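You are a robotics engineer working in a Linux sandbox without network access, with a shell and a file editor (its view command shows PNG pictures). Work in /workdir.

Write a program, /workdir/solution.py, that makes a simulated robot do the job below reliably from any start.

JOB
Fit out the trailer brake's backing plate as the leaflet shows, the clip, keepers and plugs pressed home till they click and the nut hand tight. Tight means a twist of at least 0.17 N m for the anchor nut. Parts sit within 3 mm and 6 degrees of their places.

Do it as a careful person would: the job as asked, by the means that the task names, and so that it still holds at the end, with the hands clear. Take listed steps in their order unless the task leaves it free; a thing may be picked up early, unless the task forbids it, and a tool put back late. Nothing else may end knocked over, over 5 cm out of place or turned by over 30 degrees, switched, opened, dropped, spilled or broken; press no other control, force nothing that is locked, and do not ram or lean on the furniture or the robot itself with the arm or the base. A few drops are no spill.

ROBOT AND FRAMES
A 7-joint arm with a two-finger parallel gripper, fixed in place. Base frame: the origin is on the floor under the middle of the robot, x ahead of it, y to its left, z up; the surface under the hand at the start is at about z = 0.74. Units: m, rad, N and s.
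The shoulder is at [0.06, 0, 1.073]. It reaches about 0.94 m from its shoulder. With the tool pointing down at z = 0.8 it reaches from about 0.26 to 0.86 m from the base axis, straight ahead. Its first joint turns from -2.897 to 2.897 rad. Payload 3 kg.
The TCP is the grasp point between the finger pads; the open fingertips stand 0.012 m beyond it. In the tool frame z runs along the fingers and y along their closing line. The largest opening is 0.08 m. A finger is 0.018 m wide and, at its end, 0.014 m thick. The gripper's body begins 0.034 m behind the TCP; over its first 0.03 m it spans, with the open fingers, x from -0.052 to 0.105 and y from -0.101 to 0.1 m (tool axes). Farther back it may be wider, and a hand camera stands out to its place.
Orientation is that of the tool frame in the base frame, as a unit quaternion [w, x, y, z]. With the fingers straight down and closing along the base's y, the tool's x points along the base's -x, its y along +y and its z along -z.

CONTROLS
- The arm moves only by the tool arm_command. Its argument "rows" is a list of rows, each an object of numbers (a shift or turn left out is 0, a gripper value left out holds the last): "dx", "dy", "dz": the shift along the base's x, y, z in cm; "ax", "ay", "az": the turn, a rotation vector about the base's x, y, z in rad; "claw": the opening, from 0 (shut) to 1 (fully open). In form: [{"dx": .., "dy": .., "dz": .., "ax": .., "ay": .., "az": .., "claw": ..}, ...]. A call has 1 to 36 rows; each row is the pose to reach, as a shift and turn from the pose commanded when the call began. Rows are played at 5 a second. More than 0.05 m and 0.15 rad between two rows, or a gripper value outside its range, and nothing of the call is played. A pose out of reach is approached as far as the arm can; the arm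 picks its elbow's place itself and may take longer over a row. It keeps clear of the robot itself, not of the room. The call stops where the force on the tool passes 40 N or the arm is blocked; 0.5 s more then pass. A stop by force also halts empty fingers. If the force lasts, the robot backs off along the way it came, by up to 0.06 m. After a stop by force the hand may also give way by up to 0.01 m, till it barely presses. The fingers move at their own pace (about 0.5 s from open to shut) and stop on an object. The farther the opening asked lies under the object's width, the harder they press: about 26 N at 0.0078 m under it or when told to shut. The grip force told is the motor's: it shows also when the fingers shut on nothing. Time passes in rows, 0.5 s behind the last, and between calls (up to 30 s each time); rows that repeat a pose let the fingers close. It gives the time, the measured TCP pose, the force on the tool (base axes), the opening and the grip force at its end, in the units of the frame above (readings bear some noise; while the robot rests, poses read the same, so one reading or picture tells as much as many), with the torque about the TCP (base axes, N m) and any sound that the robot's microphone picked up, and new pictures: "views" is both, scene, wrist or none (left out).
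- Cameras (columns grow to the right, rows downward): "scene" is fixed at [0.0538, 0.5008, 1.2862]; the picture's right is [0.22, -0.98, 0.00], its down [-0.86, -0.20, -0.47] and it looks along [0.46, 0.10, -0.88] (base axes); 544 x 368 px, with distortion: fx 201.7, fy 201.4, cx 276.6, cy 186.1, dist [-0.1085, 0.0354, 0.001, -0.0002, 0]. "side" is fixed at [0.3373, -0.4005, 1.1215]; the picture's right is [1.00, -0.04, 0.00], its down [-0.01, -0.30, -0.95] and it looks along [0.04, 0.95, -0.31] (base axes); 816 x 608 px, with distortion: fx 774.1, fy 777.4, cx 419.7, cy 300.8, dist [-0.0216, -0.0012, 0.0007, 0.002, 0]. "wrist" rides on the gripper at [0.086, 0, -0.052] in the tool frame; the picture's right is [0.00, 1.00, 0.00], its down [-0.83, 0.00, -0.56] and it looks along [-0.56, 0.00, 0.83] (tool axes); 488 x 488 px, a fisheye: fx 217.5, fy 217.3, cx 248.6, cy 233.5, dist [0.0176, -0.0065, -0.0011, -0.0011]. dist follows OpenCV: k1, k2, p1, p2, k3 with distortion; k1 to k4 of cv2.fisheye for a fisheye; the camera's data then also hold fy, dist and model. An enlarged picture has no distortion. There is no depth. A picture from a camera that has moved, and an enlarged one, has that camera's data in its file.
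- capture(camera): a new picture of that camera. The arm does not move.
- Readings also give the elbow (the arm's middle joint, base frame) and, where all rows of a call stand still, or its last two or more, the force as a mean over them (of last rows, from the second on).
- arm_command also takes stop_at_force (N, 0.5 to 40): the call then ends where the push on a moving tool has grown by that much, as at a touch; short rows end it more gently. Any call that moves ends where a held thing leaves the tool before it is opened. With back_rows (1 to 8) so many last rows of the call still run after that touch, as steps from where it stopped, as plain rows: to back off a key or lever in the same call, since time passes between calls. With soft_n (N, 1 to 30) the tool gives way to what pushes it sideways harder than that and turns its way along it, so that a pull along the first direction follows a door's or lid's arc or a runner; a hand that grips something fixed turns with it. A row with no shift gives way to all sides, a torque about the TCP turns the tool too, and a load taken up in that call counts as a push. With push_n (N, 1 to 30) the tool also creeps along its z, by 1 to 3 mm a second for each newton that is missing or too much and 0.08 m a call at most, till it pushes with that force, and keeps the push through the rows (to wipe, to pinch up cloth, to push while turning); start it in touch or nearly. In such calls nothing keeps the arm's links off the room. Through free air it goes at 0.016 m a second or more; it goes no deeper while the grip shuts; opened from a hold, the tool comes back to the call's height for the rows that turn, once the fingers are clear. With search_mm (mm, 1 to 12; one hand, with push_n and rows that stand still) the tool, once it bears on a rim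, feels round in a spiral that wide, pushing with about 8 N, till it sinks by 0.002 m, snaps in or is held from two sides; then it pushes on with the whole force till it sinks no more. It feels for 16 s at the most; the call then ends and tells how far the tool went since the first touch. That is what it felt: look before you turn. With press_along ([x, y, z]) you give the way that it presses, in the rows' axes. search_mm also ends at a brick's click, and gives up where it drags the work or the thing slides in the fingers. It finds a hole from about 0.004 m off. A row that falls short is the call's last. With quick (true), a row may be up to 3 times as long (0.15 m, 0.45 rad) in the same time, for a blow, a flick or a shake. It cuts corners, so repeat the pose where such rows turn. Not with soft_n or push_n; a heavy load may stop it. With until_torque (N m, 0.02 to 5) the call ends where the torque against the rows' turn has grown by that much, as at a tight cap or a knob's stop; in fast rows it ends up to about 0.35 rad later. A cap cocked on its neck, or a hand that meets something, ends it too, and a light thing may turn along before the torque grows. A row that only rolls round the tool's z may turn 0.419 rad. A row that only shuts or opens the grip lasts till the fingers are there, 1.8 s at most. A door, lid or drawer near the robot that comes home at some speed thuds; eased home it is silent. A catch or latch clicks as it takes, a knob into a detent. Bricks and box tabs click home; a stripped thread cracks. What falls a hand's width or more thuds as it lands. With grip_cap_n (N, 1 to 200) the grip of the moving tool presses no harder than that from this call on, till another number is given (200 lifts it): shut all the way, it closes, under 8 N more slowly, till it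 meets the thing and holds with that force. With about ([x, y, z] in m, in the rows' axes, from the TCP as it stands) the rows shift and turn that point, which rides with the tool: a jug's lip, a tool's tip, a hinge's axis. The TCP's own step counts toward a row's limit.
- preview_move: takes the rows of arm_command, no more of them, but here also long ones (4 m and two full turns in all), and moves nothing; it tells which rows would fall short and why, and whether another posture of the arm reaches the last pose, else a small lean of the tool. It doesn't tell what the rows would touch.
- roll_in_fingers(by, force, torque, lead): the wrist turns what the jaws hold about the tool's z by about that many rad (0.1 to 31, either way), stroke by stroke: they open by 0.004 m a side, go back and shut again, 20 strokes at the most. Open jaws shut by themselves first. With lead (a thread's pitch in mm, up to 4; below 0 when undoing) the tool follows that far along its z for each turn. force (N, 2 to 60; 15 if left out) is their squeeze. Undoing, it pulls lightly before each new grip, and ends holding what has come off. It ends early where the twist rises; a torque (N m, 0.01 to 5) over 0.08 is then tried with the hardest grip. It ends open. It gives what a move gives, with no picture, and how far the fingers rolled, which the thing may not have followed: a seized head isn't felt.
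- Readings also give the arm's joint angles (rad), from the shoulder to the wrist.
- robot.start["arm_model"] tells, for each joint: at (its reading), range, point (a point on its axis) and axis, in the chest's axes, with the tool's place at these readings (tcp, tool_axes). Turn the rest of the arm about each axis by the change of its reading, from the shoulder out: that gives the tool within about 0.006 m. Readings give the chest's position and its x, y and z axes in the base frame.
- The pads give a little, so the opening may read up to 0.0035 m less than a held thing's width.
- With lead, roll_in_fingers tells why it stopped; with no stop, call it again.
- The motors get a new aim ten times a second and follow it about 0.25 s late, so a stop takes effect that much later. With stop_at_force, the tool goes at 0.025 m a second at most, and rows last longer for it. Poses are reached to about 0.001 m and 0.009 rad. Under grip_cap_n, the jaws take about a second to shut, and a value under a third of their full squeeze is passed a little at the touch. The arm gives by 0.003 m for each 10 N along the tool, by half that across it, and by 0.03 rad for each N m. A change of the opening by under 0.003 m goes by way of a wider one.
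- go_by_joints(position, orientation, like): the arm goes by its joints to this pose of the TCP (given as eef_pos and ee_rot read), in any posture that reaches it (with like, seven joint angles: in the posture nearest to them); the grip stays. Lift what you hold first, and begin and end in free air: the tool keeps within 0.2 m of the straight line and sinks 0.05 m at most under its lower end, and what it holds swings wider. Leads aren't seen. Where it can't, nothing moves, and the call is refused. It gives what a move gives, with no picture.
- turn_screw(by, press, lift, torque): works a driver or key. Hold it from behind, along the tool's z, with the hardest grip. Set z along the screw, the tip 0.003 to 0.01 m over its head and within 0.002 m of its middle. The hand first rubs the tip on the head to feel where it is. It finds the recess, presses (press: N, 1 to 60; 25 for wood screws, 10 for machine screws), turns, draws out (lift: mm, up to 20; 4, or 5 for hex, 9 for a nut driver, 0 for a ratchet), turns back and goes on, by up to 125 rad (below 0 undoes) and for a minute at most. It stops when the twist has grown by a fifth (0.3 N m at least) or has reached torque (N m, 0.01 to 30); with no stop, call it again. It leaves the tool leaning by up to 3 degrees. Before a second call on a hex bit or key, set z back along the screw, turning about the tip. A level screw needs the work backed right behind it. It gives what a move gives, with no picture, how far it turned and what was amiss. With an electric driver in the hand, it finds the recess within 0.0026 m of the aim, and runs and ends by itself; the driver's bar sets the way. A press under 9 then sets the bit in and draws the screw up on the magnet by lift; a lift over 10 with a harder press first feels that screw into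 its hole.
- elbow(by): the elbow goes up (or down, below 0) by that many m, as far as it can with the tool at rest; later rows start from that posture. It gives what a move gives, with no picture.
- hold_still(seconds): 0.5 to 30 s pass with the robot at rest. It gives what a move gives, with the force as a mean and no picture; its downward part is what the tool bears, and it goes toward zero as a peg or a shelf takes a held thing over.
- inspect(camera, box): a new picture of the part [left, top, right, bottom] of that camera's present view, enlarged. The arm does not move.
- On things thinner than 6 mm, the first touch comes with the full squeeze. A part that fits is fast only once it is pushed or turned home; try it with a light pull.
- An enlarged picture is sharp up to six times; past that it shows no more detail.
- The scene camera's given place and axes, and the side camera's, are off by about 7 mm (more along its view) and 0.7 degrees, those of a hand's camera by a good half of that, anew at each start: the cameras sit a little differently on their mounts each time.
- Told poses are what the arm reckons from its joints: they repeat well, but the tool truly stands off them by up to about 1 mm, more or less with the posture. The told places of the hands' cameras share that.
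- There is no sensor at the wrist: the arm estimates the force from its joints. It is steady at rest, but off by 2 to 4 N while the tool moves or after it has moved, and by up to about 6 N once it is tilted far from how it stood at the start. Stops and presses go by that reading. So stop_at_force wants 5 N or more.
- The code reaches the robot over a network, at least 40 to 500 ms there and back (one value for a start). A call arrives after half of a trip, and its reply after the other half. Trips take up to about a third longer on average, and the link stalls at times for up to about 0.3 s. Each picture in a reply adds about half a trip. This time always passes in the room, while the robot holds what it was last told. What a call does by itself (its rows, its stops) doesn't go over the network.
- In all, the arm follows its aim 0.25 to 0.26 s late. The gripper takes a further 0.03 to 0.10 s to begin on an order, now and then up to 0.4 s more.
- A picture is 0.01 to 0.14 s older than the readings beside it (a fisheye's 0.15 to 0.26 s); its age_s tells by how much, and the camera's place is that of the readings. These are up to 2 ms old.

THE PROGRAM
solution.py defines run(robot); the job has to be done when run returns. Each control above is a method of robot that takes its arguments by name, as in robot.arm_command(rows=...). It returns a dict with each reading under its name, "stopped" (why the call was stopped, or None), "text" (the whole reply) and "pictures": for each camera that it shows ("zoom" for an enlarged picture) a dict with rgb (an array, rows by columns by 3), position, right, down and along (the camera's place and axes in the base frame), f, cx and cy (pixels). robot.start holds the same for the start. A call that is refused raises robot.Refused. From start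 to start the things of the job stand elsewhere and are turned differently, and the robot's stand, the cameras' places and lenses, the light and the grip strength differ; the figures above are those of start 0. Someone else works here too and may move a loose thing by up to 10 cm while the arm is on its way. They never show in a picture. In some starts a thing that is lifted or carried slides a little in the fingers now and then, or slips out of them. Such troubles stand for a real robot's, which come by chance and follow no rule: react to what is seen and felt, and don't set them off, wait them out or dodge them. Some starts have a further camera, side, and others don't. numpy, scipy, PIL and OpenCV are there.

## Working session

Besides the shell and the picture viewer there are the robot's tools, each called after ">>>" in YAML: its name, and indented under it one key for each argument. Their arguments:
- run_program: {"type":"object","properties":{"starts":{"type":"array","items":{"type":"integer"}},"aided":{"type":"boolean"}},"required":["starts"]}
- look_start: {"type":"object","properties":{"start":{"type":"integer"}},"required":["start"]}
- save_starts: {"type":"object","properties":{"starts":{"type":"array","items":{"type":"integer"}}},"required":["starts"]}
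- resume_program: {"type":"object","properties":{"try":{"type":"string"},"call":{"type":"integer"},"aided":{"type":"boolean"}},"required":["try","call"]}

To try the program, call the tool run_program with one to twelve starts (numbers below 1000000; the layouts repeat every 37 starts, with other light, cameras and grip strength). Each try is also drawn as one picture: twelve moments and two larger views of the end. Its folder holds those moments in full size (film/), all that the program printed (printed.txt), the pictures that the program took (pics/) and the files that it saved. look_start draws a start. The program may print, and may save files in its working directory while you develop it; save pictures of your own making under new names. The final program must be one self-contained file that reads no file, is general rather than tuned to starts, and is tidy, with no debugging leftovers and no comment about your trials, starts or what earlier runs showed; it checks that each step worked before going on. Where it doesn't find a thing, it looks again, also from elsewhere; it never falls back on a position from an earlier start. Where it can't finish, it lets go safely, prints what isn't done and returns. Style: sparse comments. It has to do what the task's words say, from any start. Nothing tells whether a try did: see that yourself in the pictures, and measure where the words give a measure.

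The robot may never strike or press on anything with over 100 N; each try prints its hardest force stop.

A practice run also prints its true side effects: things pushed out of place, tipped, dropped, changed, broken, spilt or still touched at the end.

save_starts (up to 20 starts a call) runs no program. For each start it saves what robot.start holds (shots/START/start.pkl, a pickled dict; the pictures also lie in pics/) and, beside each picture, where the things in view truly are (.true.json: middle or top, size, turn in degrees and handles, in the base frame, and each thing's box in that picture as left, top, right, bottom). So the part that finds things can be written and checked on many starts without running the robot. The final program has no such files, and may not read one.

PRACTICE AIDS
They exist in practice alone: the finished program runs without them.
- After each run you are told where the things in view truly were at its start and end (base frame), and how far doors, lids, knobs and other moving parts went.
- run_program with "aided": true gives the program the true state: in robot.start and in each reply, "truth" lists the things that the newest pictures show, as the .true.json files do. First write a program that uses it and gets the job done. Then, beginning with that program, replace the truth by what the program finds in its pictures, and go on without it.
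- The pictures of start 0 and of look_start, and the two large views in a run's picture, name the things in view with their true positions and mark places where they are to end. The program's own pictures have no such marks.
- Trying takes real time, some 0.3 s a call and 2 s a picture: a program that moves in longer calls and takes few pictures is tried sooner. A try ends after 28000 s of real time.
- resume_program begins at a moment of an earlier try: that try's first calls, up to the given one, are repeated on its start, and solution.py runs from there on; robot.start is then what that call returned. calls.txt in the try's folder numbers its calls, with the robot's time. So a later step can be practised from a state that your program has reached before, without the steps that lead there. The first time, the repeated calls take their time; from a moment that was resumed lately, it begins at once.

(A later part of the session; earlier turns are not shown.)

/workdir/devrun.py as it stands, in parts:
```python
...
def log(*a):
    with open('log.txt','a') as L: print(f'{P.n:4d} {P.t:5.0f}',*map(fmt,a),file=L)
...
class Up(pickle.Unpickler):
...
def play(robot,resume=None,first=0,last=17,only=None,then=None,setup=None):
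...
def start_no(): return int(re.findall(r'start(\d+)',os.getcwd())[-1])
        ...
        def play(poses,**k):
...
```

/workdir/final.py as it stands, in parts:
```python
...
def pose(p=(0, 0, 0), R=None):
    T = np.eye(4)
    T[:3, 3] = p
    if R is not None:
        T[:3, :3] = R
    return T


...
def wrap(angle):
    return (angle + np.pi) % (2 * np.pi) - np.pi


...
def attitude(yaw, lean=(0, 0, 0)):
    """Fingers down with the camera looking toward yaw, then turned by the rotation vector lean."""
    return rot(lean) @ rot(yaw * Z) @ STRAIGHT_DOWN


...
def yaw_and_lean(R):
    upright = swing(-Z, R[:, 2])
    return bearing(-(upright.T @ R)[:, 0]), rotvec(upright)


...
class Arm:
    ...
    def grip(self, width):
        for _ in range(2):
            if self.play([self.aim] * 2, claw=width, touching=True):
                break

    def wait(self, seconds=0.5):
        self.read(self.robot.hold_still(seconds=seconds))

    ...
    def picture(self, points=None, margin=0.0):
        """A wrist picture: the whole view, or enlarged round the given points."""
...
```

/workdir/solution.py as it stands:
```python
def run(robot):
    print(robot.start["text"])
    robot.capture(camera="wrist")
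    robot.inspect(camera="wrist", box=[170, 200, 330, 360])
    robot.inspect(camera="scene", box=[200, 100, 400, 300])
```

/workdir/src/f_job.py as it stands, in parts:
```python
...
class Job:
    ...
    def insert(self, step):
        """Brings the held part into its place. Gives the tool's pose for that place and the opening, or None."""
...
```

View /workdir/tmp/s.png

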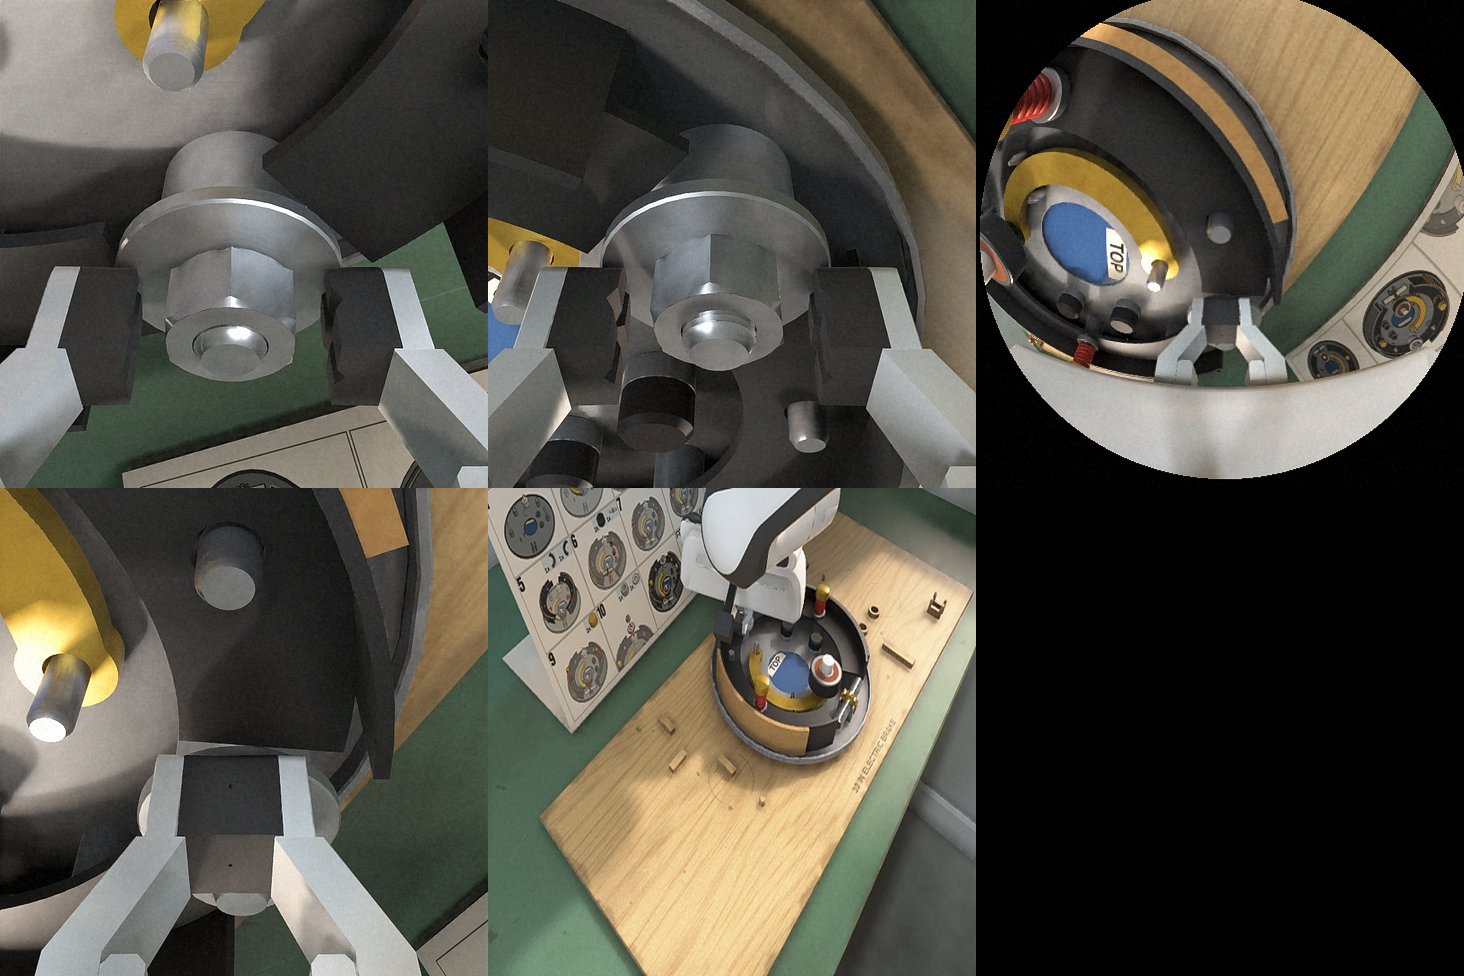

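```bash
cd /workdir && cp stub.py solution.py && cat stub.py && cat devrun.py
```

```text
import sys; sys.path.insert(0,'/workdir')
import devrun
from devrun import *
def run(robot):
    play(robot)
import sys,os,pickle,time,traceback,copy,io
sys.path.insert(0,'/workdir')
from dev import S,np
import sol
from sol import *
cv2.setNumThreads(1)
def fmt(x):
    if isinstance(x,np.ndarray): return '['+' '.join('%.1f'%v for v in x.ravel())+']'
    if isinstance(x,(float,np.floating)): return '%.2f'%x
    return str(x).replace('np.float64','')
class P:
    n=0; t=0; p=np.zeros(3); truth={}
    def __init__(s,robot): s.r=robot; s.start=robot.start; s.Refused=robot.Refused
    def __getattr__(s,name):
        f=getattr(s.r,name)
        def call(**k):
            o=f(**k); P.n+=1; P.t=o.get('time',P.t)
            for t in (o.get('truth') or []): P.truth[t['name'],tuple(np.round(t.get('centre',[0]),2))]=t
            with open('calls.log','a') as L:
                k2={a:(len(b) if a=='rows' else b) for a,b in k.items() if a!='box'}
                extra=[l for l in o['text'].splitlines() if not l.startswith(('time','eef_pos','ee_rot','force','wrist_torque','opening','grip_force','joint','elbow','chest'))]
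                if 'rows' in k:
                    r=k['rows'][-1]; c=np.array([r['dx'],r['dy'],r['dz']])*10; extra=['cmd',fmt(c),'err',fmt((np.array(o['eef_pos'])-P.p)*1e3-c)]+[e[:200] for e in extra if not e.startswith(('mean','hardest','stops so'))]
                P.p=np.array(o['eef_pos']) if 'eef_pos' in o else P.p
                print(P.n,fmt(P.t),name,k2,*( [fmt(np.array(o['eef_pos'])*1e3),fmt(np.array(o['force'])),o['opening'],o['grip_force'],np.round(o['joint angles'],2).tolist(),extra] if name not in('inspect','capture') else []),file=L)
            return o
        return call
def log(*a):
    with open('log.txt','a') as L: print(f'{P.n:4d} {P.t:5.0f}',*map(fmt,a),file=L)
class Pk(pickle.Pickler):
    def persistent_id(s,o):
        if isinstance(o,Kind): return ('k',o.name)
        if isinstance(o,Shape):
            for n,k in KINDS.items():
                if k.shape is o: return ('s',n)
            for n in ('PLATE','PLATE_FITTINGS','LEAFLET'):
                if getattr(sol,n) is o: return ('g',n)
        if isinstance(o,P): return ('r','')
class Up(pickle.Unpickler):
    robot=None
    def persistent_load(s,i): return {'k':lambda n:KINDS[n],'s':lambda n:KINDS[n].shape,'g':lambda n:getattr(sol,n),'r':lambda n:s.robot}[i[0]](i[1])
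def slim(v):
    v=copy.copy(v); v.blurred={}; v.covered=None; return v
def keep(tag,views,job,*a):
    os.makedirs('keep',exist_ok=True)
    with open(f'keep/{P.n:04d}_{tag.replace(" ","")}.pkl','wb') as f: Pk(f).dump(dict(tag=tag,views=[slim(v) for v in views],plate=job.bench.plate,leaflet=job.bench.leaflet,parts=job.bench.parts,hold=job.hold,width=job.width,lever=job.lever,opening=job.arm.opening,a=a))
def load(f,robot=None):
    u=Up(open(f,'rb')); u.robot=robot; return u.load()
def tilt_of(T): return round(float(np.degrees(angle_between(T[:3,2],Z))),1)
def log_stock(b):
    log('stock',len(b.parts),'; '.join(f"{p.kind.name} {fmt(b.local(p.centre)[:2]*1e3)} {tilt_of(p.T):.0f} q{p.quality:.2f}" for p in b.parts if not p.fitted))
sol.log,sol.keep,sol.tilt_of,sol.log_stock=log,keep,tilt_of,log_stock
def save(job,k):
    os.makedirs('state',exist_ok=True)
    b=job.bench
    with open(f'state/{k:02d}.pkl','wb') as f: Pk(f).dump(dict(n=P.n,plate=b.plate,leaflet=b.leaflet,parts=b.parts,lever=job.lever,arm={a:v for a,v in vars(job.arm).items() if a!='robot'}))
def play(robot,resume=None,first=0,last=17,only=None,then=None,setup=None):
    robot=P(robot)
    if resume: robot.start=dict(pickle.load(open('/workdir/shots/0/start.pkl','rb')),**{k:v for k,v in robot.start.items() if k!='pictures'})
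    if resume: robot.start['pictures']=pickle.load(open(resume+'/start.pkl','rb'))
    pickle.dump(robot.start['pictures'],open('start.pkl','wb'))
    job=Job(robot)
    try:
        if resume:
            d=load(f'{resume}/state/{first:02d}.pkl'); P.n=d['n']
            vars(job.arm).update(d['arm']); job.bench=Bench(d['plate']); job.bench.parts=d['parts']; job.lever=d['lever']
            job.bench.leaflet=d['leaflet']; job.bench.chart()
            job.planner=Planner(job.arm,job.bench)
            if job.lever is None: job.lever=np.eye(4)
        else: job.get_bearings()
        if setup: setup(job)
        for k,step in enumerate(STEPS):
            if k<first or k>=last or (only and k not in only): continue
            save(job,k); log('=====',k,step.kind.name,'cpu',time.process_time())
            job.fit(step)
        if then: then(job)
        save(job,last); log('done'); job.withdraw()
    except Exception: log(traceback.format_exc()); print(traceback.format_exc()[-600:])
from dev import NAMES
import re
def start_no(): return int(re.findall(r'start(\d+)',os.getcwd())[-1])
def stress(job,steps,seed,inject=True,rmax=0.145):
    """drop the part of each of these steps once on its way, over the plate"""
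    rng=np.random.default_rng(seed); arm=job.arm; st=dict(on=False,truth=[]); fit0,travel0,read0,search0=job.fit,job.travel,arm.read,job.search_plate
    def travel(T,claw=None):
        if not(st['on'] and job.held and job.bench.on_plate(T[:3,3])): return travel0(T,claw)
        play0=arm.play
        def play(poses,**k):
            poses=[T for A,B in zip([arm.aim]+poses,poses) for T in short_steps(A,B)]
            ok=[i for i,Q in enumerate(poses[:-3]) if norm(job.bench.local(Q[:3,3])[:2])<rmax and norm(Q[:2,3]-poses[-1][:2,3])>0.02]
            if not ok: return play0(poses,**k)
            i=int(rng.choice(ok)); st['on']=False
            if i>20: play0(poses[:i-10]); poses=poses[i-10:]; i=10
            rows=[dict(zip(("dx","dy","dz","ax","ay","az"),(difference(Q,arm.aim)*[100,100,100,1,1,1]).tolist()),claw=(job.width+0.006)/0.08 if j>=i else 0) for j,Q in enumerate(poses[:i+3])]
            log('DROP',job.held.kind.name,job.bench.local(poses[i][:3,3])/MM)
            arm.read(job.robot.arm_command(rows=rows)); arm.aim=arm.at; arm.grip(0); arm.stopped='left the tool'; return False
        arm.play=play
        try: return travel0(T,claw)
        finally: del arm.play
    def search(kind):
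        search0(kind)
    def truth_of(kind):
        b=job.bench; out=[]
        for t in P.truth.values():
            if NAMES.get(t['name'])==kind.name: out.append((np.array(t['centre']),t['tilt'],t['yaw']))
        return out
    survey0=job.survey
    def survey(kind):
        P.truth={}; survey0(kind); b=job.bench
        for c,tilt,yaw in truth_of(kind):
            near=[p for p in b.parts if p.kind is kind and norm(p.centre-c)<(0.008 if kind.round else 0.035)]
            if near and near[0].fitted: continue
            log('TRUTH',kind.name,b.local(c)/MM,tilt,yaw,'seen' if near else 'MISSED')
            if not near and inject:
                b.parts=[p for p in b.parts if p.fitted or p.kind is not kind or any(norm(p.centre-c2)<0.008 for c2,_,_ in truth_of(kind))]
                b.parts.append(Part(kind,pose(c-kind.middle)))
    def fit(step):
        st['on']=STEPS.index(step) in steps
        try: fit0(step)
        except Stuck as e:
            log('STUCK',e)
            if job.still_held(): job.set_down()
            if STEPS.index(step) in (0,4,5): raise
    job.travel,job.fit,job.survey=travel,fit,survey
def bench_of(d):
    b=Bench(d['plate']); b.parts=d['parts']; b.leaflet=d['leaflet']; b.chart()
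    for p in b.parts: p.doubted=False
    return b
```

```bash
cd /workdir && cat src/d_see.py
```

```text
# ---------------------------------------------------------------- finding the plate

def blue_centre(view, level):
    """Where the blue disc in the plate's middle lies on the given level, and which way its label is."""
    tones = view.tones(0.8)
    best = None
    for bluer in np.arange(0.25, 0.75, 0.07):
        blue = (tones[..., 2] - tones[..., 0] > bluer) & (tones[..., 2] - tones[..., 1] > 0.4 * bluer)
        blue = cv2.morphologyEx(blue.astype(np.uint8), cv2.MORPH_OPEN, np.ones((3, 3)))
        count, labels = cv2.connectedComponents(blue)
        for k in range(1, count):
            px = np.argwhere(labels == k)[:, ::-1]
            if not 60 < len(px) < 9000 or not view.inside(px, 2).all():
                continue
            flat = view.on_level(px, level)[:, :2].astype(np.float32)
            centre, radius = cv2.minEnclosingCircle(flat)
            filled = cv2.contourArea(cv2.convexHull(flat / MM)) * MM ** 2 / (np.pi * radius ** 2)
            error = abs(np.log(radius / 0.035)) + abs(filled - 0.85)
            if error < 0.35 and (best is None or error < best[0]):
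                best = error, np.r_[centre, level], radius
    if best is None:
        return None
    _, centre, radius = best
    around = np.array([heading(a) for a in np.radians(np.arange(0, 360, 4))])
    px = view.project(centre + radius * np.linspace(0.55, 0.85, 6)[:, None, None] * around)
    red = sample(tones, px)[..., 0].mean(0)
    white = np.maximum(red - np.median(red) - 0.15, 0)
    return (centre, bearing(white @ around)) if white.any() else None


def fit_plate_and_mount(views, T, mount_error, stages, roll_spread):
    """Fits the plate's pose and the error of the camera's mounting together."""
    prior = shifted(T, (PLATE_LEVEL - T[2, 3]) * Z)
    sigma = np.r_[0.02, 0.02, 0.001, 0.0005, 0.0005, 0.2, [0.006] * 3, 0.007, 0.007, roll_spread]
    for shape, reach in stages:
        for view in views:
            view.cam = view.told @ mount_error
        terms = [edge_terms(view, shape, T, reach, with_camera=True) for view in views]
        step = robust_step(terms, reach, np.r_[difference(T, prior), difference(mount_error, np.eye(4))], sigma)
        T, mount_error = nudged(T, step[:6]), mount_error @ nudged(np.eye(4), step[6:])
    for view in views:
        view.cam = view.told @ mount_error
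    return T, mount_error


def plate_grey(views, plate):
    """The colour of the plate's face in this light."""
    face = apply(plate, [r * heading(a) for r in (0.05, 0.08, 0.115) for a in np.arange(0, 2 * np.pi, 0.1)])
    return np.median(np.vstack([sample(v.rgb, v.project(face[v.sees(face)])[None])[0] for v in views]), 0)


# ---------------------------------------------------------------- what stands on the table

CELL = 1 * MM
CONVINCING = 0.4
MAP_CORNER, MAP_SIZE = np.array([-0.68, -0.34]), (1400, 900)


def cells(points):
    index = ((points[..., :2] - MAP_CORNER) / CELL + 0.5).astype(np.int32)
    return np.clip(index[..., 0], 0, MAP_SIZE[0] - 1), np.clip(index[..., 1], 0, MAP_SIZE[1] - 1)


def disc(radius):
    n = int(round(radius / CELL))
    return (norm(np.mgrid[-n:n + 1, -n:n + 1].T) <= n + 0.3).astype(np.uint8)


def closed(heights):
    """The map with its gaps of one cell filled."""
    square = np.ones((2, 2))
    return cv2.erode(cv2.dilate(heights, square, anchor=(0, 0)), square, anchor=(1, 1))


class Part:
    def __init__(self, kind, T, quality=1.0):
        self.kind, self.T, self.quality = kind, T, quality
        self.fitted = self.confirmed = self.doubted = False
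        self.tries, self.play = 0, 0.008

    @property
    def centre(self):
        return apply(self.T, self.kind.middle)


class Bench:
    """The table as a map of heights in the frame where the plate first lay, with the parts that were seen on it."""

    def __init__(self, plate):
        self.frame = self.plate = plate
        self.parts, self.leaflet = [], None
        self.chart()

    def chart(self):
        """Maps what stands fast, and what loose parts can rest on."""
        fixed = np.full(MAP_SIZE, TABLE, np.float32)
        (u0, u1), (v0, v1) = cells(np.array([BOARD_X, BOARD_Y]).T)
        fixed[u0:u1 + 1, v0:v1 + 1] = BOARD
        self.stamp(fixed, np.vstack([HOLDER_POINTS, self.local(apply(self.plate, PLATE_POINTS))]))
        self.fixed = fixed = closed(fixed)
        ground = fixed.copy()
        for part in self.parts:
            if part.fitted:
                self.stamp(ground, self.local(apply(part.T, part.kind.cloud)))
        ground = closed(ground)
        self.floor, self.reach_up = cv2.erode(ground, disc(2 * MM)), cv2.dilate(ground, disc(2 * MM))
        fixed[:, :cells(np.array([0, TABLE_Y[0] - 0.006]))[1]] = TABLE - 0.04
        (sill, wall), (end, _) = cells(np.array([[SILL_X, SILL_Y], [WALL_X, 0]]))
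        fixed[sill:, :end], fixed[wall:] = SILL_TOP, 2.0
        if self.leaflet is not None:
            self.stamp(fixed, self.local(apply(self.leaflet, LEAFLET_POINTS)))

    def follow_plate(self, view):
        """Moves the plate and what is fitted to it, if a wide picture shows that it has been pushed. True if so."""
        sigma, shown = [0.02, 0.02, 0.0005, 0.0005, 0.0005, 0.2], support(view, PLATE, self.plate, 2)[0]
        shifts = [0 * X] + [0.01 * heading(a) for a in np.arange(6) * np.pi / 3] * (shown < 0.64)
        fits = [refine([view], PLATE, shifted(self.plate, by), (12, 8, 5, 3, 2), sigma, spacing=6) for by in shifts]
        share, plate = max(((support(view, PLATE, T, 2)[0], T) for T in fits), key=lambda fit: fit[0])
        if share < max(0.6, shown + 0.05) or norm(difference(plate, self.plate) * [1, 1, 0, 0, 0, 0.1]) < 2.2 * MM:
            return False
        log("plate moved", difference(plate, self.plate) / MM, shown, share)  # dev
        for part in self.parts:
            if part.fitted:
                part.T = plate @ inv(self.plate) @ part.T
        self.plate = plate
        self.chart()
        return True

    @staticmethod
    def stamp(heights, points):
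        np.maximum.at(heights, cells(points), points[:, 2].astype(np.float32))

    def local(self, points):
        return apply(inv(self.frame), points)

    def heights(self, without=None):
        heights = self.fixed.copy()
        for part in self.parts:
            if part is not without:
                self.stamp(heights, self.local(apply(part.T, part.kind.cloud)))
        return heights

    def gap(self, kind, T):
        """How far a part at T hangs above what it would rest on."""
        points = self.local(apply(T, kind.sparse))
        return (points[:, 2] - self.floor[cells(points)]).min()

    def settle(self, kind, T, eye):
        """T moved along the line of sight until the part rests."""
        ray = apply(T, kind.middle) - eye
        for _ in range(2):
            T = shifted(T, -ray * self.gap(kind, T) / ray[2])
        return T

    def bears(self, kind, T):
        """Whether a part at T is borne on all sides of its middle."""
        points, centre = self.local(apply(T, kind.cloud)), self.local(apply(T, kind.middle))
        touch = points[points[:, 2] < self.reach_up[cells(points)] + 1.2 * MM]
        if any(norm(p.centre - apply(T, kind.middle)) < p.kind.radius + kind.radius - 3 * MM for p in self.parts
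               if p.kind.round and not p.fitted):
            return True
        return len(touch) > 2 and cv2.pointPolygonTest(cv2.convexHull((touch[:, :2] / MM).astype(np.float32)),
                                                       tuple(centre[:2] / MM), True) > -1

    def on_table(self, view, px):
        u, v, _ = np.moveaxis(self.local(view.on_level(px, self.plate[2, 3] + TABLE)), -1, 0)
        return (TABLE_X[0] < u) & (u < TABLE_X[1]) & (TABLE_Y[0] < v) & (v < TABLE_Y[1])

    def plain(self, view, px):
        """Which pixels have the board or the mat behind them, not the plate or the floor."""
        off_centre = norm(view.on_level(px, self.plate[2, 3] + 2 * MM) - self.plate[:3, 3])
        return self.on_table(view, px) & (off_centre > PLATE_RADIUS + 3 * MM)

    def missing(self, kind):
        return kind.count - sum(part.kind is kind for part in self.parts)

    def convincing(self, part):
        """The score from which a close sighting counts; the plate is a poorer background than the table."""
        return 0.5 if not self.on_plate(part.centre, 0.01) else 0.3 if part.kind.round else 0.42

    def on_plate(self, point, margin=0.0):
        return norm(point[:2] - self.plate[:2, 3]) < PLATE_RADIUS + margin

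    def blockers(self, centre, without=None):
        near = [p for p in self.parts if p is not without and norm(p.centre - centre) < p.kind.radius + 0.07]
        return [(p.kind.shape, p.T) for p in near] + [(PLATE_FITTINGS, self.plate)] * int(self.on_plate(centre, 0.015))


# ---------------------------------------------------------------- telling the parts in a picture

# Log red over green, log blue over green (both against the plate's grey), and their spread.
PAINTS = {"wood": (0.18, -0.345, 0.05), "mat": (-0.21, -0.175, 0.04), "neutral": (0.0, -0.03, 0.04),
          "green": (-0.55, -0.475, 0.1), "gold": (0.2, -0.8, 0.08), "red": (1.03, -0.145, 0.15),
          "copper": (0.51, -0.265, 0.06), "blue": (-0.35, 0.4, 0.1)}


def materials(rgb, white):
    """For each material, how likely each pixel shows it."""
    tones = np.log(rgb.astype(np.float32) / white.astype(np.float32) + 0.05)
    red, blue, light = tones[..., 0] - tones[..., 1], tones[..., 2] - tones[..., 1], tones.mean(-1)
    like = {}
    for name, (r, b, spread) in PAINTS.items():
        warm, tint = (red - r - blue + b) / (spread + 0.05), (red - r + blue - b) / spread
        like[name] = 1 / (1 + (warm ** 2 + tint ** 2) / 8) ** 3
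    total = sum(like.values())
    like = {name: value / total for name, value in like.items()}
    like["steel"] = like["neutral"] * np.clip((light + 1.1) / 0.5, 0, 1)
    like["dark"] = like["neutral"] * np.clip((-0.4 - light) / 0.35, 0, 1)
    return like


def dots(view, px):
    mask = np.zeros(view.size[::-1], np.uint8)
    mask[tuple(np.round(px).astype(int).T[::-1])] = 1
    return mask


def probes(view, kind, T):
    """Pixel places on the part's edges, on its body, just outside it and on its smooth faces; the edges' angles."""
    px, normal = edge_pixels(view, T, *edge_points(kind.shape, *outline(view, kind.shape, T, 2.0)))
    mask = silhouette(view, kind.shape, T).astype(np.uint8)
    body = cv2.erode(mask, np.ones((3, 3))) & silhouette(view, kind.shape, T, 0.55)
    outside = cv2.dilate(mask, np.ones((9, 9))) - cv2.dilate(mask, np.ones((5, 5)))
    smooth = mask > cv2.dilate(dots(view, px), disc(2 * CELL))
    areas = [np.argwhere(m)[::int(m.sum()) // 61 + 1, ::-1].astype(float) for m in (body, outside, smooth)]
    return [px] + areas, np.arctan2(normal[:, 1], normal[:, 0])


def round_probes(view, kind, T):
    """The same for a round part in the middle of a facing view, from a store of upright drawings."""
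    C = inv(view.cam) @ T
    slant = int(round(np.degrees(np.arccos(np.clip(-C[2, 2], -1, 1))) / 4))
    distance = 1.3 ** round(np.log(C[2, 3]) / np.log(1.3))
    if (slant, distance) not in kind.templates:
        half = int(kind.radius / kind.scale * 1.15) + 8
        blank = View(dict(rgb=np.zeros((2 * half + 1, 2 * half + 1, 3), np.uint8), position=(0, 0, 0), right=X, down=Y,
                          along=Z, f=distance / kind.scale, cx=half, cy=half))
        groups, angle = probes(blank, kind, pose(distance * Z, rot(np.radians(180 - 4 * slant) * Y)))
        kind.templates[slant, distance] = [px - half for px in groups], angle
    groups, angle = kind.templates[slant, distance]
    turn = bearing(C[:3, 2])
    R = rot(turn * Z)[:2, :2].T * view.focal[0] * kind.scale / C[2, 3]
    middle = view.pixels(C[:3, 3])
    return [px @ R + middle for px in groups], angle + turn


class Judge:
    """Scores poses of one kind of part by the edges and colours of a facing view."""

    def __init__(self, bench, view, kind, centre, reach):
        self.kind, self.reach = kind, int(reach / kind.scale)
        self.view = view = view.facing(centre, 1.2 * kind.radius + reach + 9 * kind.scale, kind.scale)
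        tones = view.tones(0.6)
        slope = [cv2.Sobel(tones, -1, *d, ksize=3) / 8 for d in ((1, 0), (0, 1))]
        grey = [s.mean(-1) for s in slope]
        hue = [s - g[..., None] for s, g in zip(slope, grey)]
        xx, xy, yy = (grey[i] * grey[j] + 3 * (hue[i] * hue[j]).sum(-1) for i, j in ((0, 0), (0, 1), (1, 1)))
        power = xx + yy + 1e-9
        ridge = power / (power + 0.03 ** 2) * np.sqrt(power / cv2.dilate(power, np.ones((5, 5))))
        channels = [ridge * ((np.cos(a) ** 2 * xx + np.sin(2 * a) * xy + np.sin(a) ** 2 * yy) / power) ** 3
                    for a in np.arange(8) * np.pi / 8]
        like = materials(view.rgb, view.white)
        own = np.minimum(sum(like[name] for name in kind.materials), 1)
        self.seen = view.known.copy()
        for shape, T in [view.hand] * bool(view.hand):
            self.seen &= ~silhouette(view, shape, T)
        beside = own.copy()
        if "steel" in kind.materials:
            grey = ~bench.plain(view, np.mgrid[:len(own), :len(own)].T)
            own[grey], beside[grey] = 0.6 * own[grey], 0.2
        for shape, T in view.blockers:
            taken = silhouette(view, shape, T)
            own[taken] = 0.3 if shape.materials & kind.shape.materials else np.maximum(own[taken], 0.3)
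            beside[taken] = 0.2
            px, normal = edge_pixels(view, T, *edge_points(shape, *outline(view, shape, T, 1.5)))
            for k, channel in enumerate(channels):
                along = px[abs(normal @ heading(k * np.pi / 8)[:2]) > 0.85]
                known = cv2.dilate(dots(view, along), disc(2 * CELL)) > 0
                channel[known] = np.minimum(channel[known], 0.3)
        self.channels = np.array([np.where(self.seen, c, unseen) for c, unseen in
                                  zip(channels + [own, beside, ridge ** 2], [0.3] * 8 + [0.5, 0.2, 0.1])], np.float32)

    def scan(self, marks, reach):
        """The best score of the probes within so many pixels, and the shift that gives it."""
        groups, angle = marks
        counts = [len(px) for px in groups]
        if min(counts[:2]) < 5:
            return 0.0, np.zeros(2)
        n = self.view.size[0]
        spots = np.clip(np.round(np.vstack(groups)).astype(int), reach, n - 1 - reach)
        channel = np.r_[np.round(angle * 8 / np.pi).astype(int) % 8, np.repeat([8, 9, 10], counts[1:])]
        shares = np.array([0.65, 0.35, -0.3, -0.3 * (self.kind.radius < 0.03)])
        weight = np.repeat(shares / np.maximum(counts, 1), counts)
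        shifts = np.mgrid[-reach:reach + 1, -reach:reach + 1].reshape(2, -1).T
        score = weight.astype(np.float32) @ self.channels.take(
            ((channel * n + spots[:, 1]) * n + spots[:, 0])[:, None] + (shifts[:, 1] * n + shifts[:, 0]))
        return float(score.max()), shifts[score.argmax()]

    def rate(self, T, reach=0):
        return self.scan(probes(self.view, self.kind, T), reach)[0]


def attitudes(kind):
    """The ways that a part may lie, and whether each is a leaning one."""
    if not kind.round:
        return [(rot(a * Z), False) for a in np.radians(np.arange(0, 360, 4))]
    step = np.radians(90 / np.ceil(kind.radius / (4.5 * kind.scale) * np.pi / 2))
    found = []
    for tilt in np.arange(0, np.pi + 1e-6, step):
        if kind.tilts[0] - 1 < np.degrees(tilt) < kind.tilts[1] + 1:
            span = np.pi if kind.reversible and np.sin(tilt) > 0.999 else 2 * np.pi
            turns = np.linspace(0, span, int(span * np.sin(tilt) / step) + 1, endpoint=False)
            found += [(rot(a * Z) @ rot(tilt * Y), abs(np.sin(2 * tilt)) > 0.01) for a in turns]
    return found


def polish(views, kind, T, sigma, scale):
    """Refines a pose on facing views; sigma says how far it may stray."""
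    close = [view.facing(apply(T, kind.middle), 1.15 * kind.radius + 12 * scale, scale) for view in views]
    reaches = [r for r in (14, 9, 6) if r * scale < 4.5 * kind.scale] + [4, 2.5, 2]
    centred = pose(-kind.middle)
    fit = refine(close, kind.centred, T @ inv(centred), reaches, sigma) @ centred
    if kind.round and kind.name != "nut":
        fit = pose(fit[:3, 3], swing(T[:3, 2], fit[:3, 2]) @ T[:3, :3])
    return fit


def greyness(views, points):
    """How far the pictures show these points as neither coloured nor wooden."""
    seen = [materials(sample(v.rgb, v.project(points[v.sees(points)])[None]), v.white)["neutral"][0]
            for v in views if v.sees(points).any()]
    return np.concatenate(seen + [[0.5]]).mean()


def glance(judge, T, reach):
    """The best score of a pose shifted across the view by up to so many pixels, and the shifted pose."""
    kind, view = judge.kind, judge.view
    score, shift = judge.scan((round_probes if kind.round else probes)(view, kind, T), reach)
    return score, shifted(T, view.cam[:3, :2] @ shift * kind.scale)


def ranged(bench, judge, T, eye):
    """A round part's pose, moved along the first line of sight to where a second picture shows it."""
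    kind, ray = judge.kind, unit(T[:3, 3] - eye)
    options = []
    for depth in np.arange(-12, 21, 2) * MM:
        there = shifted(T, depth * ray)
        gap = bench.gap(kind, there)
        rests = abs(gap) < 1.5 * MM
        if depth == 0 or gap > -1.5 * MM:
            score = glance(judge, there, 1)[0] - 0.1 * (not rests) - 0.03 * (depth != 0)
            options.append((score, shifted(there, -gap * rests * Z)))
    return max(options, key=lambda option: option[0])[1]


def tipped(bench, judges, kind, T):
    """The likeliest poses near T of a shoe or the lever that lies across something."""
    eye, middle = judges[0].view.cam[:3, 3], apply(T, kind.middle)
    turns = [rot(tilt * heading(a)) @ rot(yaw * Z) for tilt in (0.15, 0.3, 0.46, 0.64)
             for a in np.arange(0, 2 * np.pi, 0.17 / tilt) for yaw in (-0.16, -0.08, 0, 0.08, 0.16)]
    guesses = [glance(judges[0], bench.settle(kind, pose(middle, R @ T[:3, :3]) @ pose(-kind.middle), eye), 9)
               for R in turns]
    ray = unit(middle - eye)
    guesses = [shifted(T, depth * ray) for _, T in sorted(guesses, key=lambda guess: -guess[0])[:10]
               for depth in np.arange(-20, 21, 5) * MM]
    return sorted(guesses, key=lambda T: -sum(judge.rate(T, 1) for judge in judges))[:3]


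def recognise(bench, views, kind, near, reach, fine=False):
    """The likeliest pose of such a part within reach of a point."""
    judges = [Judge(bench, view, kind, near, reach) for view in views]
    first, scale = judges[0], kind.scale * (0.4 if fine else 0.7)

    def assess(T, leaning):
        tilt = 0.15 if leaning or kind.name == "adjuster" else 0.002 if kind.round else 0.04
        sigma = [0.005, 0.005, 0.002 if leaning else 0.001, tilt, tilt, 0.15]
        fit = polish(views, kind, T, sigma, scale)
        if not kind.round:
            slid = [fit @ spun(a) for a in np.radians(np.arange(-7.5, 8, 1.5))]
            fit = polish(views, kind, max(slid, key=judges[-1].rate), sigma, scale)
        quality = np.mean([judge.rate(fit) for judge in judges])
        quality -= 0.015 * leaning + (0.07 if kind.round and not bench.bears(kind, fit) else 0)
        if "shoe" in kind.name:
            grey = greyness(views, apply(fit, kind.lining))
            quality += 0.2 * (grey - 0.5) * (1 if kind.name == "grey shoe" else -1)
        return Part(kind, fit, quality)

    guesses = []
    for R, leaning in attitudes(kind):
        score, T = glance(first, pose(near - R @ kind.middle, R), first.reach)
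        guesses.append((score - 0.03 * leaning, leaning, T))
    guesses.sort(key=lambda guess: -guess[0])
    results, tried = [], {False: [], True: []}
    for score, leaning, T in guesses:
        if score < guesses[0][0] - 0.12 or (results and score < 0.35):
            break
        mark = T[:3, 2 if kind.round else 0]
        if len(tried[leaning]) == 2 + fine or any(
                (abs(mark @ m) if kind.reversible else mark @ m) > 0.92 for m in tried[leaning]):
            continue
        tried[leaning].append(mark)
        T = bench.settle(kind, T, first.view.cam[:3, 3])
        if kind.round and fine:
            T = ranged(bench, judges[-1], T, first.view.cam[:3, 3])
        spins = (0, 0.35, 0.7) if kind.name == "nut" else (0,)
        results += [assess(T @ spun(spin), leaning) for spin in spins]
    best = max(results, key=lambda part: part.quality)
    if fine and not kind.round and best.quality < 0.7:
        results += [assess(T, True) for T in tipped(bench, judges, kind, best.T)]
    return max(results, key=lambda part: part.quality)


# ---------------------------------------------------------------- taking stock

class Mosaic:
    """The pictures laid side by side on one level of the plate's frame."""
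    STEP = 2 * MM

    def __init__(self, bench, views, level):
        self.views = [view for view in views if view.dist is None]
        self.grid = np.dstack(np.meshgrid(np.arange(*TABLE_X, self.STEP), np.arange(TABLE_Y[0] - 0.02, 0.4, self.STEP)))
        self.points = apply(bench.frame, np.dstack([self.grid, np.full(self.grid.shape[:2], level)]))
        rgb = np.full(self.points.shape, 128, np.uint8)
        best = np.zeros(self.grid.shape[:2])
        self.source, self.plain = np.full(best.shape, -1), np.zeros(best.shape, bool)
        self.px = np.zeros(self.grid.shape, int)
        for k, view in enumerate(self.views):
            corners = view.size * np.array([[0, 0], [0, 1], [1, 0], [1, 1]])
            u = bench.local(view.on_level(corners, self.points[0, 0, 2]))[:, 0]
            strip = np.s_[:, slice(*np.searchsorted(self.grid[0, :, 0], [u.min(), u.max()]))]
            points = self.points[strip]
            if not points.size:
                continue
            px = view.project(points)
            worth = unit(view.cam[:3, 3] - points)[..., 2] * view.sees(points)
            take = worth > best[strip]
            rgb[strip][take] = sample(cv2.GaussianBlur(view.rgb, (0, 0), 1.0), px)[take]
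            best[strip][take], self.source[strip][take], self.px[strip][take] = worth[take], k, px[take]
            self.plain[strip][take] = bench.plain(view, px[take])
        self.like = materials(rgb, views[0].white)
        self.open = self.source >= 0

    def explain(self, shape, T, margin=2):
        """Strikes out what the shape covers, and so many pixels round it."""
        for k, view in enumerate(self.views):
            mine = self.source == k
            if mine.any():
                mask = cv2.dilate(silhouette(view, shape, T).astype(np.uint8), disc(margin * CELL))
                self.open[mine] &= mask[self.px[mine][:, 1], self.px[mine][:, 0]] == 0

    def stencil(self, points, yaw, half):
        mask = np.zeros((2 * half + 1, 2 * half + 1), np.float32)
        spots = np.round(points[:, :2] @ rot(yaw * Z)[:2, :2].T / self.STEP).astype(int) + half
        mask[spots[:, 1], spots[:, 0]] = 1
        return mask

    def seeds(self, kind, area, count):
        """Places with enough of the part's colours."""
        own = (np.minimum(sum(self.like[name] for name in kind.materials), 1) * self.open * area).astype(np.float32)
        if kind.round:
            fit = np.subtract(*(cv2.GaussianBlur(own, (0, 0), k * kind.radius / self.STEP) for k in (0.45, 1.3)))
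        else:
            stencils = (self.stencil(kind.cloud - kind.middle, yaw, int(kind.radius / self.STEP) + 2)
                        for yaw in np.arange(0, 2 * np.pi, 0.25))
            fit = 0
            for stencil in stencils:
                covered = cv2.filter2D(own, -1, stencil / stencil.sum(), borderType=cv2.BORDER_CONSTANT)
                fit = np.maximum(fit, covered - 0.3)
        found = []
        while len(found) < count and fit.max() > 0.1:
            at = np.unravel_index(fit.argmax(), fit.shape)
            found.append(self.points[at])
            fit[norm(self.grid - self.grid[at]) < 1.3 * kind.radius] = 0
        return found


def find_leaflet(bench, views):
    """The leaflet's pose, from where its lower edge meets the mat."""
    mosaic = Mosaic(bench, views, TABLE)
    behind = mosaic.grid[..., 1] > BOARD_Y[1] + 0.005
    paper = ((1 - 2 * mosaic.like["mat"]) * (mosaic.open & behind)).astype(np.float32)
    u, v = np.mgrid[-0.24:0.24:MM, -0.02:0.04:MM].reshape(2, -1)
    within = (abs(u) < 0.21) & (v > 0)
    best = 0.25, None
    for yaw in np.arange(-0.8, 0.8, 0.03):
        inner, outer = (mosaic.stencil(np.c_[u, v][m], yaw, 124) for m in (within, ~within))
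        fit = cv2.filter2D(paper, -1, 0.5 * (inner / inner.sum() - outer / outer.sum()), borderType=cv2.BORDER_CONSTANT)
        at = np.unravel_index(fit.argmax(), fit.shape)
        if fit[at] > best[0]:
            best = fit[at], pose(mosaic.points[at], bench.frame[:3, :3] @ rot(yaw * Z))
    return best[1]


def best_views(views, kind, centre):
    """The pictures that show most of a part's surroundings, the sharper and steeper ones first."""
    around = centre + kind.radius * np.array([0 * Z] + [heading(a) for a in np.arange(8) * np.pi / 4])
    ranked = sorted(((v.sees(around, 6).mean(), unit(v.cam[:3, 3] - centre)[2] - 0.3 * (v.dist is not None), k)
                     for k, v in enumerate(views)), reverse=True)
    return [views[k] for n, (share, worth, k) in enumerate(ranked) if n == 0 or (
        share > (0.9 if kind.round else 0.3) and worth > 0.6 and views[k].dist is None)][:2 if kind.round else 3]


RIVALS = [("brown shoe", "grey shoe"), ("lever",), ("magnet",), ("washer",), ("adjuster",), ("keeper",),
          ("red spring",), ("green spring",), ("plug", "seat", "clip", "nut")]


def take_stock(bench, views):
    """Finds the loose parts anew, but for those that were seen closely and are still there."""
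    bench.parts = [p for p in bench.parts if p.fitted or p.confirmed and Judge(
        bench, best_views(views, p.kind, p.centre)[0], p.kind, p.centre, 0).rate(p.T, 2) > CONVINCING]
    mosaic = Mosaic(bench, views, BOARD + 9 * MM)
    for part in bench.parts:
        mosaic.explain(part.kind.shape, part.T)
    if bench.leaflet is not None:
        mosaic.explain(LEAFLET, bench.leaflet, 12)
    for names in RIVALS:
        kinds = [KINDS[name] for name in names if bench.missing(KINDS[name])]
        candidates = []
        for kind in kinds:
            for seed in mosaic.seeds(kind, mosaic.plain, sum(map(bench.missing, kinds)) + (3 if kind.round else 0)):
                chosen = best_views(views, kind, seed)
                for view in chosen:
                    view.blockers = bench.blockers(seed) if kind.round else []
                candidates.append(recognise(bench, chosen, kind, seed, 0.35 * kind.radius + 0.004))
        for part in sorted(candidates, key=lambda part: -part.quality):
            clash = any(norm((part.centre - p.centre)[:2]) < (0.015 if part.kind.round else 0.04)
                        for p in bench.parts if p.kind.name in names)
            if part.quality > CONVINCING and bench.missing(part.kind) and not clash:
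                bench.parts.append(part)
                mosaic.explain(part.kind.shape, part.T)


def find_on_plate(bench, views, kind):
    """The likeliest places of a loose part of this kind on the plate or against it."""
    reach = 0.018 if kind.round else 0.03
    marks = np.arange(-8, 9) * 1.8 * reach
    candidates, found = [], []
    for seed in (apply(bench.plate, [u, v, 0.012]) for u in marks for v in marks):
        if views and bench.on_plate(seed, 0.012 if kind.round else 0.05):
            chosen = best_views(views, kind, seed)
            for view in chosen:
                view.blockers = bench.blockers(seed)
            candidates.append(recognise(bench, chosen, kind, seed, reach))
    for part in sorted(candidates, key=lambda part: -part.quality):
        if all(norm(p.centre - part.centre) >= min(kind.radius, 0.025) for p in bench.parts + found if p.kind is kind):
            found.append(part)
    return found[:4]


def find_in_hand(bench, view, kind, hold):
    """The pose of a part that was last seen in the fingers at hold."""
    firm = 0.004 if kind.round and kind.name != "adjuster" else 0.02
    sigma = in_axes(view.tool, [1.5 * MM, 0.7 * MM, 1.5 * MM, firm, 0.03, firm])
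    expected = apply(view.tool @ hold, kind.middle)
    judge = Judge(bench, view, kind, expected, 0.008)
    sharp = view.facing(expected, 1.3 * kind.radius + 0.008, 0.3 * kind.scale)
    down = unit(-view.tool[2, :3] * [1, 0, 1])
    turn = min(0.15, 0.003 / kind.radius)
    slides = [view.tool @ pose(sunk * MM * down, rot(turns * turn * Y)) @ hold
              for sunk in np.arange(-4, 11) for turns in range(-3, 4)]
    fits = []
    for k, fit in enumerate([view.tool @ hold] + sorted(slides, key=lambda guess: -judge.rate(guess))[:4]):
        for _ in range(1 + (k > 0)):
            fit = polish([view], kind, fit, sigma, 0.3 * kind.scale)
        unlikely = 0.08 * (k > 0) + 0.2 * norm(difference(fit, view.tool @ hold)[3:])
        fits.append((support(sharp, kind.shape, fit)[0] + 0.5 * judge.rate(fit) - unlikely, fit))
    T = max(fits, key=lambda found: found[0])[1]

    # One picture tells little of a small part's distance, and parts slide downward rather than sideways.
    moved_by, ray = apply(T, kind.middle) - expected, unit(expected - view.cam[:3, 3])
    across = norm(np.cross(moved_by, ray))
    axes = np.array([np.cross(Y, down) / (0.5 * MM), down / (0.5 * MM + across)]) @ view.tool[:3, :3].T
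    nearer = -(axes @ ray) @ (axes @ moved_by) / (norm(axes @ ray) ** 2 + (kind.radius / 4e-5) ** 2)
    return shifted(T, kind.round * nearer * ray)
```

```bash
cd /workdir && cat > tmp/nutx.py <<'EOF'
import sys; sys.path.insert(0,'/workdir')
import devrun
from devrun import *
def screw_down(self, T, thr=0.3, cap=None):
    arm=self.arm; robot=self.robot
    tq=[None]
    read0=arm.read
    def read(r):
        read0(r); tq[0]=np.array(r['wrist_torque'],float)
    arm.read=read
    STROKE=2*np.pi/3; LEAD=1.5*MM
    yaw=yaw_and_lean(arm.at[:3,:3])[0]
    yaw+=np.pi/3*np.round((arm.roll-np.mean(arm.roll_range)+STROKE/2)/(np.pi/3))
    axis=self.sighted[:3,3]; z=arm.at[2,3]; stops=0; total=0
    log('range',arm.roll_range,'off axis',(arm.at[:3,3]-axis)/MM)
    def at(a,z): return pose(np.r_[axis[:2],max(z,T[2,3]+0.5*MM)],attitude(yaw-a))
    for n in range(30):
        arm.grip(self.width+10*MM)
        t_open=tq[0][2]
        arm.go(at(0,z),rest=1)
        t_back=tq[0][2]; 
        if n%6==0 or stops: arm.picture([axis],0.03)
        if cap: arm.play([arm.aim]*5,claw=0,grip_cap_n=cap)
        else: arm.grip(0)
        t_shut=tq[0][2]; op=arm.opening; f=arm.force
        aa=np.linspace(0,STROKE,34)[1:]
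        arm.play([at(a,z-LEAD*a/2/np.pi) for a in aa]+[at(STROKE,z-LEAD/3)],until_torque=thr)
        turned=wrap(yaw-yaw_and_lean(arm.at[:3,:3])[0]); total+=turned; t_end=tq[0][2]; st=arm.stopped
        log('stroke',n,'turned',turned,'total',total,'z',(arm.at[2,3]-T[2,3])/MM,'tq open/back/shut/end',t_open,t_back,t_shut,t_end,'opening',op/MM,arm.opening/MM,arm.squeeze,'F',f,arm.force,'roll',arm.roll,str(st)[:60])
        z-=LEAD*turned/2/np.pi
        if st:
            arm.wait(1.0); t1=tq[0][2]; arm.grip(self.width+10*MM); arm.wait(1.0)
            log('  at rest',t1,'open',tq[0][2])
            yaw-=turned-np.pi/3*np.round(turned/(np.pi/3))
            stops=stops+1 if turned<0.5 else 1
            if stops==3: return True
        else: stops=0
    return False
def run(robot):
    k=start_no()%4
    def setup(job): job.screw_down=lambda T: screw_down(job,T,(0.3,0.45,0.3,0.45)[k],(None,None,20,20)[k])
    play(robot,first=15,setup=setup)
EOF
cp tmp/nutx.py solution.py
```

```text
(no output)
```

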